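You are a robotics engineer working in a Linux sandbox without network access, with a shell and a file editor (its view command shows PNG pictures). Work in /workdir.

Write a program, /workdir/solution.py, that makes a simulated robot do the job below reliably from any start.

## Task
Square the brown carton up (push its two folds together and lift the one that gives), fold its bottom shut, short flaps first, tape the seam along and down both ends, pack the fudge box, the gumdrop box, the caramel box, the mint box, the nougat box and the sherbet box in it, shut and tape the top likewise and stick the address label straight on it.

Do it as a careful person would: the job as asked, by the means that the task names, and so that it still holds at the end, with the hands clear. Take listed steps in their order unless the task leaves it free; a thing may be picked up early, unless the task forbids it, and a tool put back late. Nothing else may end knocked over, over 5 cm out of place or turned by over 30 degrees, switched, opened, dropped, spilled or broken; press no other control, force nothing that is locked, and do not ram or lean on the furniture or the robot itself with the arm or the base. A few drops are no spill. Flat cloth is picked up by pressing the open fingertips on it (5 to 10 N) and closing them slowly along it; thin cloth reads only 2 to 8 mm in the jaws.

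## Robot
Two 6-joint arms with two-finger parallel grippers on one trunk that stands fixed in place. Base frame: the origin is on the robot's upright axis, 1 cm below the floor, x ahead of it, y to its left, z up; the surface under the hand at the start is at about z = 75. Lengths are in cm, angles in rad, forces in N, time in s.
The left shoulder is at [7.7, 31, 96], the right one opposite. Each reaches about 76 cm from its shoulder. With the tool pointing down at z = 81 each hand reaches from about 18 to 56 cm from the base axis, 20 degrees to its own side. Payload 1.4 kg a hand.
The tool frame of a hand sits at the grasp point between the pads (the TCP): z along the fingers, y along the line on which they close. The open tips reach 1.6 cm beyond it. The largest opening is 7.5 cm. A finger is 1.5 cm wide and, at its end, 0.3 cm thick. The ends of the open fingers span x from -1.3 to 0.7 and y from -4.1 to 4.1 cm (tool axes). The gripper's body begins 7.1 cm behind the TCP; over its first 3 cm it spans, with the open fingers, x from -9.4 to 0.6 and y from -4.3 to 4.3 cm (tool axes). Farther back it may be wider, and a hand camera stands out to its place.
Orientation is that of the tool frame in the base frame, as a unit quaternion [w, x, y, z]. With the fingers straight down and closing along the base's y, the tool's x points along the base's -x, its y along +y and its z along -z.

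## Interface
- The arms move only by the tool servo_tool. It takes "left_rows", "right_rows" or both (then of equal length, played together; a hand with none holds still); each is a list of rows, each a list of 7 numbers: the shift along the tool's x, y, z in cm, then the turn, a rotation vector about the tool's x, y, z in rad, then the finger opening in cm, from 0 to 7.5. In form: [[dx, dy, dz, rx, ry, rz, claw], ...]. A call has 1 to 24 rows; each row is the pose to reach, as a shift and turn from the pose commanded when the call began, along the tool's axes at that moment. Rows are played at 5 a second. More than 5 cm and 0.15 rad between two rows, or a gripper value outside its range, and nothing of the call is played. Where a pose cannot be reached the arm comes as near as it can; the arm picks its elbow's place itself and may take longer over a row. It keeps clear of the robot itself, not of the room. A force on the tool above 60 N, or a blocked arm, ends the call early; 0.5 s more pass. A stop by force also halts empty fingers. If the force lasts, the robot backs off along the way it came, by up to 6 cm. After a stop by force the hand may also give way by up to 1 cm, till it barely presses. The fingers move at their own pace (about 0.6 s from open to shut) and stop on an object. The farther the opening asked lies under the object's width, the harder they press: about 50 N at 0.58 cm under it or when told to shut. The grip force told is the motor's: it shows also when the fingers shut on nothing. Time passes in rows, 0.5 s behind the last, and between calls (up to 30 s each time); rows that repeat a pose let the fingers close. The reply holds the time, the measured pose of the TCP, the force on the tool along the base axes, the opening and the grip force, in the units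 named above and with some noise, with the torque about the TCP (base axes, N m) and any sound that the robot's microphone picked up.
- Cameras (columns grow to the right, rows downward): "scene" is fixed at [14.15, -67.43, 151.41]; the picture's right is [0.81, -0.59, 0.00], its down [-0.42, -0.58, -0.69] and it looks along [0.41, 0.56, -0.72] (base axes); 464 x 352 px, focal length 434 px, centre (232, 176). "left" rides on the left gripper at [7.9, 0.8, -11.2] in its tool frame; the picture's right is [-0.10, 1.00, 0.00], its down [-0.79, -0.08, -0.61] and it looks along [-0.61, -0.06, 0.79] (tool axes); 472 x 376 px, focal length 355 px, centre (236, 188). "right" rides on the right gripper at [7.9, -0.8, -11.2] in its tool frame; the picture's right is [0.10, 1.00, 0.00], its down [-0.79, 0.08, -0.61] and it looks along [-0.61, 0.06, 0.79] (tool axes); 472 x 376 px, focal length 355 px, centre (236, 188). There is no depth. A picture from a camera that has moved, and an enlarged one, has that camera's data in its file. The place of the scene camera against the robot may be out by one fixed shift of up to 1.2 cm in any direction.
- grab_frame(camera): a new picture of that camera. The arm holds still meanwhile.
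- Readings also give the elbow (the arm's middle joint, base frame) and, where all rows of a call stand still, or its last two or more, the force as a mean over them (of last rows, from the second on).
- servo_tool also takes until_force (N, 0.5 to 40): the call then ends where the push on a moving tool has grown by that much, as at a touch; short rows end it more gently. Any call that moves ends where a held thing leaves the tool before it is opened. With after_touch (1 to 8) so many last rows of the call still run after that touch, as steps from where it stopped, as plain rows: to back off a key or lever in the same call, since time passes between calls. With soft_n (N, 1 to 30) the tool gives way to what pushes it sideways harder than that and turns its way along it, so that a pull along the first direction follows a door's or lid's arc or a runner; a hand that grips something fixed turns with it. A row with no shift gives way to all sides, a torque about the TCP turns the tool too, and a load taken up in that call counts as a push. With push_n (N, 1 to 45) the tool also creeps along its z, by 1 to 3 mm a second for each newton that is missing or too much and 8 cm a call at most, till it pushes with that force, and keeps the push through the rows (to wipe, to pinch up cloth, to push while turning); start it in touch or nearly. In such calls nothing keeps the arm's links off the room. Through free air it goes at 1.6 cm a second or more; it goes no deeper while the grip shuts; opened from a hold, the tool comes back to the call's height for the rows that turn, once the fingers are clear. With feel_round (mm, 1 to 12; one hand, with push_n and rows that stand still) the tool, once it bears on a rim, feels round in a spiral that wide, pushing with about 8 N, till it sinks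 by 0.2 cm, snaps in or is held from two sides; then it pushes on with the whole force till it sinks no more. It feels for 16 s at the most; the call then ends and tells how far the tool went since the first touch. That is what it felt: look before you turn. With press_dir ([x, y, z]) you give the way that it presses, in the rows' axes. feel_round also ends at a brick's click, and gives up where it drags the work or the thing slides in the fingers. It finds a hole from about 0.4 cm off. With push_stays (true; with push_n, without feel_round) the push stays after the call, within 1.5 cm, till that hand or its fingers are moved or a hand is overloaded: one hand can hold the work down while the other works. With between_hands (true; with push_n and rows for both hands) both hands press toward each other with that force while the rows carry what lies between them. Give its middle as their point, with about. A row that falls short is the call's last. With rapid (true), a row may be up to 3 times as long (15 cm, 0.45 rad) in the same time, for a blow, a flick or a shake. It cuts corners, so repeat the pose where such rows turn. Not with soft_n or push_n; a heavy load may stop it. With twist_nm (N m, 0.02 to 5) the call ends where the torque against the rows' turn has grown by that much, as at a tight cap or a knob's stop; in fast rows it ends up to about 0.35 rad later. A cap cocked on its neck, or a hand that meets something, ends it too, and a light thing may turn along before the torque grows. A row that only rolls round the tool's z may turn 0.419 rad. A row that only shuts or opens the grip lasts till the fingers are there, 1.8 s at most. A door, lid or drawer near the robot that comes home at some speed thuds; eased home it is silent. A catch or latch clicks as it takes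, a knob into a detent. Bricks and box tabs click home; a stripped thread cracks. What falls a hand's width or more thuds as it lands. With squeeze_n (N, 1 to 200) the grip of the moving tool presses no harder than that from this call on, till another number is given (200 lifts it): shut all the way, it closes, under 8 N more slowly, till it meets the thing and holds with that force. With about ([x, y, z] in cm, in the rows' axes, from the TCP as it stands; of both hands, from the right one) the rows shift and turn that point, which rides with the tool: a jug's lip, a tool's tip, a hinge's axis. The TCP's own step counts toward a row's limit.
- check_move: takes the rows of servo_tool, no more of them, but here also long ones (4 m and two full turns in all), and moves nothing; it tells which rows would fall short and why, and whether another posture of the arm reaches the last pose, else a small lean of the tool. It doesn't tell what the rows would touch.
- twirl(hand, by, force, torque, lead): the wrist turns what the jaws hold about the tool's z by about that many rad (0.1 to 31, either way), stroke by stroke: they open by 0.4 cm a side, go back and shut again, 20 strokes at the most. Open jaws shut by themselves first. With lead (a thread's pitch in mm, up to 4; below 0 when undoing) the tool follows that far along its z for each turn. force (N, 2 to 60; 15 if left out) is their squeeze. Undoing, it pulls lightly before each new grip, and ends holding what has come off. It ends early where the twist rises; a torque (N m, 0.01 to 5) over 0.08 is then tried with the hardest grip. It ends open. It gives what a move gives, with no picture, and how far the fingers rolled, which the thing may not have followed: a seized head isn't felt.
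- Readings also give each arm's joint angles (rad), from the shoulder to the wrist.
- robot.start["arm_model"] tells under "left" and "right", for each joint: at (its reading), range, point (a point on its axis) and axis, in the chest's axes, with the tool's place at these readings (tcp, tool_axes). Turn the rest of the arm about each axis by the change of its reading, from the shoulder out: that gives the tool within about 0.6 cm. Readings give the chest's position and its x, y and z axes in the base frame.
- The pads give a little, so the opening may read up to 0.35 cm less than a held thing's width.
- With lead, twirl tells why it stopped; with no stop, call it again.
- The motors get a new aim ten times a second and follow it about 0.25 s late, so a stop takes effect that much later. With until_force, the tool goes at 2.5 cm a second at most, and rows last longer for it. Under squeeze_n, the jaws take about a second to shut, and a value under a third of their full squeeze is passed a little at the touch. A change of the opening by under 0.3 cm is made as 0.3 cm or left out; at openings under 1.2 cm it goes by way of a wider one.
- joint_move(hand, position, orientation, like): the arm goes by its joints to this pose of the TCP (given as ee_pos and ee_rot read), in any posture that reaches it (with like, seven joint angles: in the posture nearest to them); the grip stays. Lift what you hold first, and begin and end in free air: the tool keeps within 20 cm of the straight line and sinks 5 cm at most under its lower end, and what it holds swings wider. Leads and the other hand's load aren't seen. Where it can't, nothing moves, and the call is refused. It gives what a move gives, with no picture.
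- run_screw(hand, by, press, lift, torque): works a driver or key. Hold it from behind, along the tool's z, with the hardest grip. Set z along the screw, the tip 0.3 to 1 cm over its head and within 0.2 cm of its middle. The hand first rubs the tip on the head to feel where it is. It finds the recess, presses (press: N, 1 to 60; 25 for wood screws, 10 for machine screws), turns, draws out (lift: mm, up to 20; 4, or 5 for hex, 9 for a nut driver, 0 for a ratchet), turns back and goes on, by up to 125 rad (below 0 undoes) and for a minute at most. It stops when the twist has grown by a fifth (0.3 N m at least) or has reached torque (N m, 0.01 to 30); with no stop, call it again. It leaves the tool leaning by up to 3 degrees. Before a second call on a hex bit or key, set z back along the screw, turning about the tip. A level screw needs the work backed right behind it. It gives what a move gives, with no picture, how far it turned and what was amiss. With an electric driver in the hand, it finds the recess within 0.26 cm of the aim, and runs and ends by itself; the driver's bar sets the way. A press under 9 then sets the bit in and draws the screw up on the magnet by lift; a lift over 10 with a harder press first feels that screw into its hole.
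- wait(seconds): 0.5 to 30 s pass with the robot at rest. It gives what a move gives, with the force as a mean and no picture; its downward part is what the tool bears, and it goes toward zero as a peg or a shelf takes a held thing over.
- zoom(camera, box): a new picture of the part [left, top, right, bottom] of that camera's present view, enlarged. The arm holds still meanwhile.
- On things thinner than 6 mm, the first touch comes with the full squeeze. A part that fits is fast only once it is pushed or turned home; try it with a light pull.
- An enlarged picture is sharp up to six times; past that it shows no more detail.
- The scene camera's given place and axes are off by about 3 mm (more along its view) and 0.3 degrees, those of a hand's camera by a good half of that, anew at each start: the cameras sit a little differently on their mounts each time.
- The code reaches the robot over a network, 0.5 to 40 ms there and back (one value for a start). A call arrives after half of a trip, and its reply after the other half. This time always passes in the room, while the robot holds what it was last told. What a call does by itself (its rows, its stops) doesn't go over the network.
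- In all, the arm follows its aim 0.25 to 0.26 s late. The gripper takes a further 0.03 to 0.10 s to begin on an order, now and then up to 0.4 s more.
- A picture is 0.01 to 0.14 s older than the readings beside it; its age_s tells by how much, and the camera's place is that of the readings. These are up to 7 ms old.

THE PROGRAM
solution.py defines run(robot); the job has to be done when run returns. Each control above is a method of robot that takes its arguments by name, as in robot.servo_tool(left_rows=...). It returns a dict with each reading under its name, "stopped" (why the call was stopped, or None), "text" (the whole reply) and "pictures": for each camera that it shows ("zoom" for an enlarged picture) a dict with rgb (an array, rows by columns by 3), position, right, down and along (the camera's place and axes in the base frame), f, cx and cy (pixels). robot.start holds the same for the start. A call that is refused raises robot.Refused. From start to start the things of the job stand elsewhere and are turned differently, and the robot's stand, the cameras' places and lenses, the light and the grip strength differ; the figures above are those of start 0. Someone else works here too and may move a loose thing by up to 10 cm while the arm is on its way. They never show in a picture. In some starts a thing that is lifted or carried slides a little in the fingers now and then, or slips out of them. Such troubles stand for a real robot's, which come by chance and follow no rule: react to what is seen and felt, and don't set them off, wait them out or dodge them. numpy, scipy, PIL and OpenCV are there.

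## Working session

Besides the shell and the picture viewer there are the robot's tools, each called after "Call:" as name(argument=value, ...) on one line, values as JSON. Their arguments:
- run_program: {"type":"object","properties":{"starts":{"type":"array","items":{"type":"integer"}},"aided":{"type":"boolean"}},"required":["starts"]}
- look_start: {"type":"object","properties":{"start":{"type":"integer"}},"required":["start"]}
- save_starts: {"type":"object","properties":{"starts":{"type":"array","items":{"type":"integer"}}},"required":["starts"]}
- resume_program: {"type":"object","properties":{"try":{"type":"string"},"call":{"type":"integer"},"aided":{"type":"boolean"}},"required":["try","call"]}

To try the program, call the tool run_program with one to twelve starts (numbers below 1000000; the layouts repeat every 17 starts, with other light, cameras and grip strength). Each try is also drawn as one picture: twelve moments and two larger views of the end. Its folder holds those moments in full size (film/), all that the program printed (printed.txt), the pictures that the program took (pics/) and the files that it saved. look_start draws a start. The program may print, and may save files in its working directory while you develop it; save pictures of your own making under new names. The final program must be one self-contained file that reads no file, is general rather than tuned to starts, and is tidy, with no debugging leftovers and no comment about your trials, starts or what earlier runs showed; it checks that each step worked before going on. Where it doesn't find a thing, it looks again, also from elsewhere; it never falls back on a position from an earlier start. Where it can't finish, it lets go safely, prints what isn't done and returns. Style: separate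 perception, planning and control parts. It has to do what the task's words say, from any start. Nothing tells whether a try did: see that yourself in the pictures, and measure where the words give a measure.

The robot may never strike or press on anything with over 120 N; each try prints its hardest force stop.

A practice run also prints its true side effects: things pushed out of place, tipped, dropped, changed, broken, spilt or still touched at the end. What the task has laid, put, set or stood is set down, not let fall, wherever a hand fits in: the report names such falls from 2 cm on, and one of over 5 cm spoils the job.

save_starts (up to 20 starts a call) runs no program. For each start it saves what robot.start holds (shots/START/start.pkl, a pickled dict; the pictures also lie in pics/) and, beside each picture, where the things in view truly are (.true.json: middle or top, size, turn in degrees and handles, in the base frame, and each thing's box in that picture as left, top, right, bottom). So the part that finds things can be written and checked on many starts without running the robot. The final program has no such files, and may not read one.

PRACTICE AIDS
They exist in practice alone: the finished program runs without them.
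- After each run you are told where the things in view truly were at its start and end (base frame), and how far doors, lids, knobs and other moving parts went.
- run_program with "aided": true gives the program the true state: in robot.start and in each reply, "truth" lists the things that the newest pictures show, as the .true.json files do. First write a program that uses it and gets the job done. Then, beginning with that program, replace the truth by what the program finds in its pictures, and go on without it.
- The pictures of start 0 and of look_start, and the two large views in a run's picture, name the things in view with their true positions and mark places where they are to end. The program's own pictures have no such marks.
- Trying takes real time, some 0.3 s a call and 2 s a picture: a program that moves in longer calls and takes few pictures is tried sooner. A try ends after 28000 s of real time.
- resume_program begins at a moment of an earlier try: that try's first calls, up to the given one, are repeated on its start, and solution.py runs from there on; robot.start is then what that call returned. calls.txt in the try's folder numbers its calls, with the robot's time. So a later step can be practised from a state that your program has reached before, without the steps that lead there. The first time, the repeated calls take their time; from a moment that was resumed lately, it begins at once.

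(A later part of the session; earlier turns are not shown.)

```bash
cd /workdir && wc -l src/* && cat dev.json && cat build
```

```text
   151 src/a_geometry.py
   110 src/b_arm.py
   208 src/c_things.py
   219 src/d_vision.py
   100 src/d_w_calib.py
   179 src/e_find.py
   168 src/f_planning.py
   336 src/g_plans.py
   127 src/h_control.py
   172 src/i_eyes.py
   619 src/j_job.py
   109 src/z_dev.py
  2498 total
{}
#!/bin/bash
# ./build [final | extra files]
cd /workdir
if [ "$1" = final ]; then cat src/[a-y]_*.py > solution.py; else cat src/[a-z]_*.py "$@" > solution.py; fi
echo "$@" > tmp/extras; python3 -m py_compile solution.py
```

```bash
cd /workdir && ls runs | tail -5 && ls runs/070* | head -50 && cat tmp/x1.py
```

```text
066_start13
067_start13
068_start13
069_start13
070_start13
calls.txt
dbg0718.png
dbg0723.png
dbg0728.png
dbg0735.png
dbg0742.png
dbg0747.png
dbg0752.png
film
film.png
look0632.pkl
look0645.pkl
look0654.pkl
look0666.pkl
look0674.pkl
look0690.pkl
look0701.pkl
look0708.pkl
mark22.json
mark22.pkl
mark23.json
mark23.pkl
mark24.json
mark24.pkl
mark25.json
mark25.pkl
mark26.json
mark26.pkl
mark27.json
mark27.pkl
mark28.json
mark28.pkl
pics
printed.txt
solution.py
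_st=Job.steps
Job.steps=lambda s:[(0,0)]*2+_st(s)
```

View /workdir/runs/070_start13/film.png

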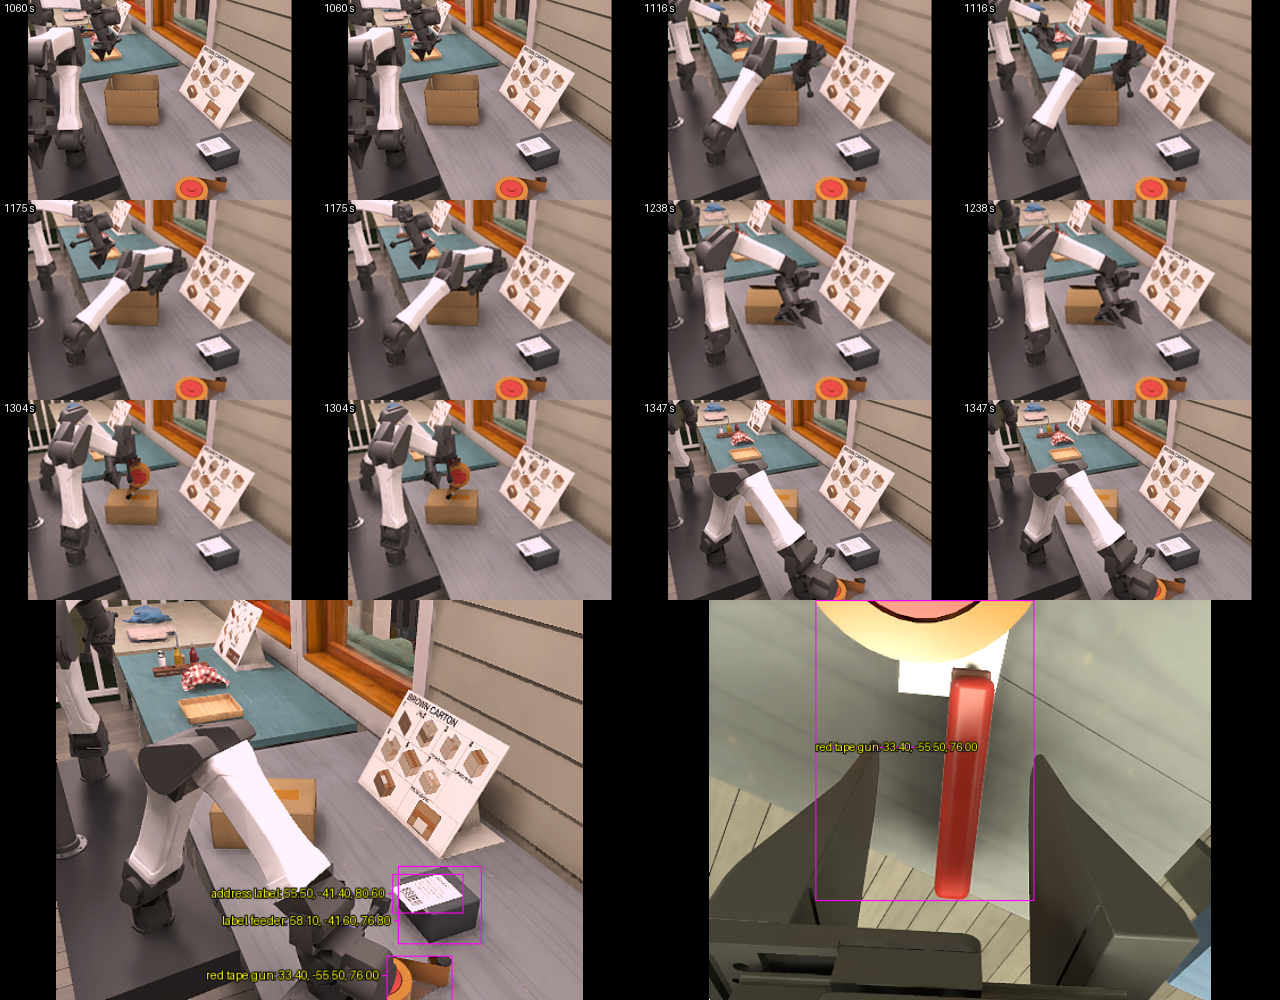

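```bash
cd /workdir && cat src/a_geometry.py src/b_arm.py src/c_things.py
```

```text
"""Erect a carton, tape its bottom, pack six boxes, tape its top and label it.

Parts: geometry, models (arms and things), perception, planning, control, and the job's steps.
Lengths are in cm and forces in N. Joint angles are in rad, all other angles in degrees.
"""
import contextlib
import itertools
from dataclasses import dataclass, field, replace

import cv2
import numpy as np
from scipy.spatial.distance import cdist
from scipy.spatial.transform import Rotation

# =============================================================================================
# Geometry. Poses are 4x4 matrices; most helpers also take stacks of their arguments.
# =============================================================================================

X, Y, UP = np.eye(3)


def sin(degrees):
    return np.sin(np.radians(degrees))


def cos(degrees):
    return np.cos(np.radians(degrees))


def bearing(vector):
    return np.degrees(np.arctan2(vector[1], vector[0]))


def wrap(degrees, period=360):
    return (degrees + period / 2) % period - period / 2


def norm(vector):
    return np.linalg.norm(vector, axis=-1)


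def unit(vector):
    vector = np.asarray(vector, float)
    return vector / np.maximum(norm(vector), 1e-9)[..., None]


def spin(axis, radians):
    """Rotation about the coordinate axis 0, 1 or 2."""
    i, j = (axis + 1) % 3, (axis + 2) % 3
    c, s = np.cos(radians), np.sin(radians)
    matrix = np.zeros(np.shape(radians) + (3, 3))
    matrix[..., axis, axis] = 1
    matrix[..., i, i], matrix[..., i, j], matrix[..., j, i], matrix[..., j, j] = c, -s, s, c
    return matrix


def pose(place=(0, 0, 0), axes=np.eye(3)):
    place = np.asarray(place, float)
    matrix = np.zeros(np.broadcast_shapes(place.shape[:-1], axes.shape[:-2]) + (4, 4))
    matrix[..., :3, :3], matrix[..., :3, 3], matrix[..., 3, 3] = axes, place, 1
    return matrix


def vec(x, y, z):
    return np.stack(np.broadcast_arrays(x, y, z), -1).astype(float)


def shift(x=0, y=0, z=0):
    return pose(vec(x, y, z))


def rot_x(degrees):
    return pose(axes=spin(0, np.radians(degrees)))


def rot_y(degrees):
    return pose(axes=spin(1, np.radians(degrees)))


def rot_z(degrees):
    return pose(axes=spin(2, np.radians(degrees)))


def twist(values):
    """Pose from a shift and a rotation vector."""
    return pose(values[:3], Rotation.from_rotvec(values[3:], degrees=True).as_matrix())


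def place_of(matrix):
    return matrix[..., :3, 3]


def inverse(matrix):
    axes = np.swapaxes(matrix[..., :3, :3], -1, -2)
    return pose(-(axes @ matrix[..., :3, 3:])[..., 0], axes)


def apply(matrix, points):
    """One point, or rows of points, taken from the pose's frame into its parent's."""
    points = np.asarray(points, float)
    if points.ndim == 1:
        return matrix[..., :3, :3] @ points + place_of(matrix)
    return points @ np.swapaxes(matrix[..., :3, :3], -1, -2) + matrix[..., None, :3, 3]


def turn_between(first, second):
    return Rotation.from_matrix(first[:3, :3].T @ second[:3, :3]).as_rotvec()


def blend(first, second, part):
    axes = first[:3, :3] @ Rotation.from_rotvec(part * turn_between(first, second)).as_matrix()
    return pose(place_of(first) + part * (place_of(second) - place_of(first)), axes)


def grid(*values):
    """Every combination of the values, as one flat array for each."""
    return [axis.ravel() for axis in np.meshgrid(*values, indexing='ij')]


CORNERS = np.array(list(itertools.product((-1., 1.), repeat=3)))
FACES = [[0, 1, 3, 2], [4, 6, 7, 5], [0, 4, 5, 1], [2, 3, 7, 6], [1, 5, 7, 3]]


@dataclass
class Block:
    """A cuboid: the pose of its middle and half its size."""
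    frame: np.ndarray
    half: np.ndarray

    def corners(self):
        return apply(self.frame, CORNERS * np.asarray(self.half)[..., None, :])

    def faces(self):
        """The four sides and the top."""
        return self.corners()[..., FACES, :]

    def distance(self, points):
        local = self.frame[:3, :3].T @ (np.reshape(points, (-1, 3)) - place_of(self.frame)).T
        beyond = np.abs(local) - np.reshape(self.half, (3, 1))
        outside = np.sqrt(np.square(np.maximum(beyond, 0)).sum(0))
        return (outside + np.minimum(beyond.max(0), 0)).reshape(np.shape(points)[:-1])


class Trouble(Exception):
    """A step did not turn out as it should."""


class NoWay(Trouble):
    """A step could not be planned."""


# =============================================================================================
# Model of the arms
# =============================================================================================

HANDS = ('left', 'right')
OTHER = {'left': 'right', 'right': 'left'}
SIDE = {'left': -1, 'right': 1}
JOINT_RANGE = np.array([[-2.58, -1.535, 0.035, -1.535, -1.535, -2.059],
                        [2.58, 2.059, 3.054, 1.535, 1.535, 2.059]])
STIFFNESS = np.array([8000, 8000, 8000, 1000, 1000, 1000.])     # N cm per rad
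UPPER_ARM, FOREARM, WRIST_LINK, ELBOW_SET = 26.4, 25.22, 7.4, 0.24
WRIST_TO_TOOL = np.array([4.4, 0, 16.62])
FINGERTIP = np.array([-0.3, 0, 1.6])
OPEN = 7.5
ASIDE = {hand: np.array([-1.1 * SIDE[hand], -0.4, 1.8, 1.1, 0, 0]) for hand in HANDS}
REST = {hand: np.array([-2.05 * SIDE[hand], -0.5, 1.95, 1.1, 0, 0]) for hand in HANDS}
PEDESTAL = Block(shift(2, 0, 85), np.array([15.3, 50, 4]))
TRUNK = Block(shift(-5.5, 0, 135), np.array([4, 4, 45]))

# Balls (x, y, z, radius) in the tool frame that cover the hand and one shut finger.
HAND_BALLS = np.array([[-4.4, 0, -14.5, 3.3], [-4.4, 0, -11.5, 3.3], [-7, 2.6, -8.8, 2.6],
                       [-7, -2.6, -8.8, 2.6], [-1.8, 2.6, -8.8, 2.6], [-1.8, -2.6, -8.8, 2.6],
                       *([out, 0, -12.2, 1.4] for out in (0.5, 2, 3.5, 5, 6.5)), [8.3, 0, -11.7, 2.2]])
FINGER_BALLS = np.array([[-4.5, 1, -5.3, 2], [-1.7, 1, -4, 2], [-1, 0.8, -2, 1.5],
                         [-0.5, 0.5, -0.3, 1], [-0.3, 0.3, 1, 0.7]])
LINK_RADIUS = 3.8


def joint_margin(joints):
    return np.minimum(joints - JOINT_RANGE[0], JOINT_RANGE[1] - joints).min(-1)


def fingertip_at(point, attitude):
    """Tool pose that has the fingertip at the point."""
    return pose(point, attitude[..., :3, :3]) @ pose(-FINGERTIP)


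def hand_camera(hand):
    """The camera's pose in the tool frame."""
    along, right = unit([-0.61, 0.06 * SIDE[hand], 0.79]), unit([0.1 * SIDE[hand], 1, 0])
    right = unit(right - along * (along @ right))
    return pose([7.9, -0.8 * SIDE[hand], -11.2], np.c_[right, np.cross(along, right), along])


class Arm:
    """Kinematics of one arm, given the errors of its mount and of its joint readings."""

    def __init__(self, hand, mount_error=np.zeros(6), joint_error=np.zeros(6)):
        self.base = shift(6, -30 * SIDE[hand], 96) @ twist(mount_error)
        self.joint_error = np.radians(joint_error)

    def chain(self, joints):
        """Tool pose, and the points shoulder, elbow, wrist, hand root and wrist motor."""
        q = np.moveaxis(joints + self.joint_error, -1, 0)
        swing = self.base[:3, :3] @ spin(2, q[0])
        shoulder = place_of(self.base) + 2 * swing[..., 0]
        elbow = shoulder + UPPER_ARM * (swing @ spin(1, q[1]))[..., 2]
        wrist = elbow + FOREARM * (swing @ spin(1, q[1] + q[2] - ELBOW_SET))[..., 2]
        link = swing @ spin(1, q[1] + q[2] + q[3])
        root = wrist + WRIST_LINK * link[..., 2]
        axes = link @ spin(0, q[4]) @ spin(2, q[5])
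        return pose(root + axes @ WRIST_TO_TOOL, axes), (shoulder, elbow, wrist, root, root - 6.5 * link[..., 0])

    def tool(self, joints):
        return self.chain(joints)[0]

    def solve(self, tool):
        """Joint readings for a tool pose, and the margin to their limits (below 0: out of reach)."""
        local = inverse(self.base) @ tool
        root = apply(local, -WRIST_TO_TOOL)
        swing = np.arctan2(root[..., 1], root[..., 0])
        axes = spin(2, -swing) @ local[..., :3, :3]
        pitch = np.arctan2(axes[..., 0, 2], axes[..., 2, 2]) % (2 * np.pi)
        out = norm(root[..., :2]) - 2 - WRIST_LINK * np.sin(pitch)
        up = root[..., 2] - WRIST_LINK * np.cos(pitch)
        span = np.hypot(out, up)
        bend = np.arccos(np.clip((span ** 2 - UPPER_ARM ** 2 - FOREARM ** 2) / (2 * UPPER_ARM * FOREARM), -1, 1))
        lean = np.arctan2(out, up) - np.arctan2(FOREARM * np.sin(bend), UPPER_ARM + FOREARM * np.cos(bend))
        joints = np.stack([swing, lean, bend + ELBOW_SET, pitch - lean - bend - ELBOW_SET,
                           -np.arcsin(np.clip(axes[..., 1, 2], -1, 1)),
                           np.arctan2(axes[..., 1, 0], axes[..., 1, 1])], -1) - self.joint_error
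        return joints, np.minimum(joint_margin(joints), (UPPER_ARM + FOREARM - span) / 10)

    def balls(self, joints, gap, load=None):
        """Middles and radii of balls that cover the load, arm and hand; the fingertips come last."""
        tool, (shoulder, elbow, wrist, root, motor) = self.chain(joints)
        parts = np.linspace(0.2, 1, 5)
        links = np.stack([shoulder + part * (elbow - shoulder) for part in parts[1:]]
                         + [elbow + part * (wrist - elbow) for part in parts] + [root, motor], -2)
        finger = FINGER_BALLS + [0, gap / 2, 0, 0]
        fingers = np.stack([finger, finger * [1, -1, 1, 1]], 1).reshape(-1, 4)
        local = np.vstack(([] if load is None else [load]) + [HAND_BALLS, fingers])
        return (np.concatenate([links, apply(tool, local[:, :3])], -2),
                np.r_[np.full(links.shape[-2] - 2, LINK_RADIUS), 3.4, 3.4, local[:, 3]])

    def swept(self, tools, gap=0., load=None):
        """The balls of all these tool poses together."""
        middles, radii = self.balls(self.solve(np.reshape(tools, (-1, 4, 4)))[0], gap, load)
        return middles.reshape(-1, 3), np.tile(radii, len(middles))

    def straining(self, tool, *forces):
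        """The joint angles to aim at so that the soft arm, stopped at `tool`, exerts each (force, tool point)."""
        joints = self.solve(tool)[0]
        changes = (self.tool(joints[..., None, :] + 1e-5 * np.eye(6)) - self.tool(joints)[..., None, :, :]) / 1e-5
        return joints + sum(apply(changes, point) @ force for force, point in forces) / STIFFNESS

    def exerting(self, tool, *forces):
        return self.tool(self.straining(tool, *forces))


# =============================================================================================
# Models of the things
# =============================================================================================

CARD = 0.3          # thickness of the carton's card
FLAPS = 'NRFL'      # near, right, far and left, as the robot sees them; N and F are the long ones


def sprung_back(angle):
    """Where a flap comes to rest after it has been held at the angle for some seconds."""
    return 0.64 * (angle - 9)


def rectangle(length, width):
    return CORNERS[FACES[-1]] * [length / 2, width / 2, 0]


@dataclass(frozen=True)
class Thing:
    """Something on the table. While it is being looked for, its fields may be arrays of guesses."""
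    x: float
    y: float
    table: float
    yaw: float
    scale: float = 1.

    frame = property(lambda self: shift(self.x, self.y, self.table) @ rot_z(self.yaw))
    place = property(lambda self: vec(self.x, self.y, self.table))

    def point(self, along, across, up):
        return self.place + (self.frame[..., :3, :3] @ vec(along, across, up)[..., None])[..., 0]

    def way(self, along, across, up):
        return self.point(along, across, up) - self.place

    def moved_to(self, frame):
        return replace(self, x=frame[0, 3], y=frame[1, 3], yaw=bearing(frame[:3, 0]))

    def is_near(self, other, distance, angle):
        return norm(self.place - other.place) < distance and abs(self.yaw - other.yaw) < angle

    def patch(self, along, across, step=3.):
        """Points just over the table that cover a rectangle, given by its limits in this thing's frame."""
        spans = [np.linspace(*limits, int(np.ptp(limits) / step) + 2) for limits in (along, across)]
        return apply(self.frame, vec(*grid(*spans), 1.5))


@dataclass(frozen=True)
class Carton(Thing):
    """The carton. Its frame is on the table under its middle, x along its length to the right.

    The flap angles are those of the end that is worked on, from 0 (open) to 90 (shut). That end is
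    on top, or faces the robot while the carton is lying.
    """
    corner: float = 2.          # angle between the walls: 0 flat, 90 square
    N: float = 0.
    R: float = 0.
    F: float = 0.
    L: float = 0.
    lying: bool = True
    other_end_shut: bool = False
    contents: tuple = ()        # boxes, in the carton's frame

    length = property(lambda self: 24.0 * self.scale)       # inside measures
    width = property(lambda self: 17.0 * self.scale)
    wall = property(lambda self: 10.1 * self.scale)
    flap = property(lambda self: self.width / 2)
    rim = property(lambda self: self.wall + (CARD / 2 if self.other_end_shut else self.flap))
    top = property(lambda self: self.rim + CARD / 2)        # of the shut long flaps
    end = property(lambda self: self.length / 2 + CARD)     # x of the right wall's outside

    def span(self, name):
        return self.length if name in 'NF' else self.width

    def opened_to(self, corner):
        """The lying carton after its walls have swung up, the lowest one staying in place."""
        moved = self.frame @ shift(self.width / 2 * (cos(corner) - cos(self.corner)))
        return replace(self.moved_to(moved), corner=corner)

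    def hinge(self, name):
        """Frame in the middle of a flap's crease: x along it, y inward, z along the open flap."""
        tube = self.frame
        if self.lying:
            whole = self.rim + self.flap
            tube = tube @ shift(0, whole / 2, CARD + self.width / 2 * sin(self.corner)) @ rot_x(90)
        if name in 'FL':
            tube = tube @ rot_z(180)
        if name in 'NF':
            middle = shift(-self.width / 2 * cos(self.corner), -self.width / 2 * sin(self.corner), self.rim)
        else:
            middle = shift(self.length / 2, 0, self.rim - CARD) @ rot_z(self.corner)
        return tube @ middle @ shift(y=-CARD / 2)

    def flap_frame(self, name, angle=None):
        return self.hinge(name) @ rot_x(-np.asarray(getattr(self, name) if angle is None else angle))

    def panels(self):
        """Frame, half width and half height of the four walls and then of the four flaps."""
        heights = [self.rim if name in 'NF' else self.rim - 1.5 * CARD for name in FLAPS]
        walls = [(self.hinge(name) @ shift(z=-height / 2), self.span(name) / 2, height / 2)
                 for name, height in zip(FLAPS, heights)]
        return walls + [(self.flap_frame(name) @ shift(z=self.flap / 2), self.span(name) / 2 - CARD, self.flap / 2)
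                        for name in FLAPS]

    def faces(self):
        outsides = [apply(frame, vec(wide, CARD / 2, high)[..., None, :] * CORNERS[FACES[2]])
                    for frame, wide, high in self.panels()]
        return np.stack(np.broadcast_arrays(*outsides), -3)

    def blocks(self, without=''):
        card = [Block(frame, vec(wide, CARD / 2, high))
                for name, (frame, wide, high) in zip('....' + FLAPS, self.panels()) if name not in without]
        return card + [Block(self.frame @ box.middle, box.size / 2) for box in self.contents]


@dataclass(frozen=True)
class Box(Thing):
    """A box of sweets, with x along its longer side on the table."""
    shape: tuple = (7.5, 5., 3.)

    size = property(lambda self: np.multiply.outer(self.scale, self.shape))
    middle = property(lambda self: self.frame @ shift(z=self.size[..., 2] / 2))

    def blocks(self):
        return [Block(self.middle, self.size / 2)]

    def faces(self):
        return self.blocks()[0].faces()


# In the order of packing: the usual size, the hue of the box and that of the band on it.
BOXES = {'fudge': ((8.0, 5.2, 3.4), 55, -55), 'gumdrop': ((7.8, 5.0, 2.8), 0, -88),
         'caramel': ((7.5, 5.0, 3.25), -53, -130), 'mint': ((7.05, 4.55, 2.2), -128, 0),
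         'nougat': ((8.0, 4.45, 2.8), 128, 0), 'sherbet': ((7.25, 4.8, 3.0), -87, -87)}
PLAINEST_FIRST = ('fudge', 'nougat', 'sherbet', 'caramel', 'mint', 'gumdrop')   # whose hue is on no other box


@dataclass(frozen=True)
class Gun(Thing):
    """The tape gun on its side. Its own frame is at the handle's end, in the middle of the tape's width."""
    HALF_WIDTH = 2.9
    ROLLER, ROLLER_RADIUS = np.array([29.45, -3.3, 0]), 1.25
    ROLL = np.array([19.2, 2.5, 0])
    WEIGHT, WEIGHT_AT = 4.3, np.array([18.5, 1, 0])
    BALLS = np.array([[1, 0, 0, 1.7], [4, 0, 0, 1.7], [7, 0, 0, 1.7], [21.6, 2.5, 0, 3.4], [16.8, 2.5, 0, 3.4],
                      [19.2, 4.9, 0, 3.4], [19.2, 0, 0, 3.4], [25, -1.5, 0, 3], [28.6, -2, 0, 2.7]])

    own_frame = property(lambda self: self.frame @ shift(z=self.HALF_WIDTH))

    def blocks(self):
        return [Block(self.own_frame @ shift(6.2, 0, -0.7), vec(6.2, 1.1, 1.9)),
                Block(self.own_frame @ shift(19.2, 2.3), vec(5.3, 5.5, 2.9)),
                Block(self.own_frame @ shift(27.5, -1.5), vec(3.2, 3.1, 2.9))]

    def faces(self):
        """The red parts: the handle and the hub of the roll."""
        hub = self.own_frame[..., None, :, :] @ pose(self.ROLL + 2.5 * UP) @ rot_z(np.arange(0, 180, 30))
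        return np.concatenate([self.blocks()[0].faces(), apply(hub, rectangle(7.4, 2))], -3)


@dataclass(frozen=True)
class Label(Thing):
    """The label, with x along it away from the end that overhangs its feeder."""
    height: float = 7.5
    LENGTH, WIDTH = 11.4, 7.6

    def blocks(self):
        return [Block(self.frame @ shift(2.6, 0, self.height / 2), vec(5.9, 6, self.height / 2)),
                Block(self.frame @ shift(z=self.height), vec(self.LENGTH / 2, self.WIDTH / 2, 0.5))]

    def faces(self):
        return apply(self.frame @ shift(z=self.height), rectangle(self.LENGTH, self.WIDTH))[..., None, :, :]


@dataclass(frozen=True)
class Board(Thing):
    """The leaning board with the instructions. Its frame is on its front edge, x away from the robot."""

    def blocks(self):
        return [Block(self.frame @ rot_y(28) @ shift(10, 0, 15), vec(10, 26, 15)),
                Block(self.frame @ shift(30, 0, 40), vec(10, 90, 40))]


@dataclass
class Workplace:
    """Where everything was last seen. The table's edges have their x pointing off it."""
    carton: Carton = None
    gun: Gun = None
    label: Label = None
    board: Board = None
    boxes: dict = field(default_factory=dict)
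    edges: list = field(default_factory=list)

    table = property(lambda self: self.carton.table)

    def things(self, *without):
        things = [self.carton, self.gun, self.label, self.board, *self.boxes.values()]
        return [thing for thing in things if thing and not any(thing is other for other in without)]

    def inside_edges(self, points):
        return np.min([(edge.place - points) @ edge.way(1, 0, 0) for edge in self.edges], 0)


def distance_to(things, points):
    return np.min([np.full(points.shape[:-1], 99.)]
                  + [block.distance(points) for thing in things for block in thing.blocks()], 0)
```

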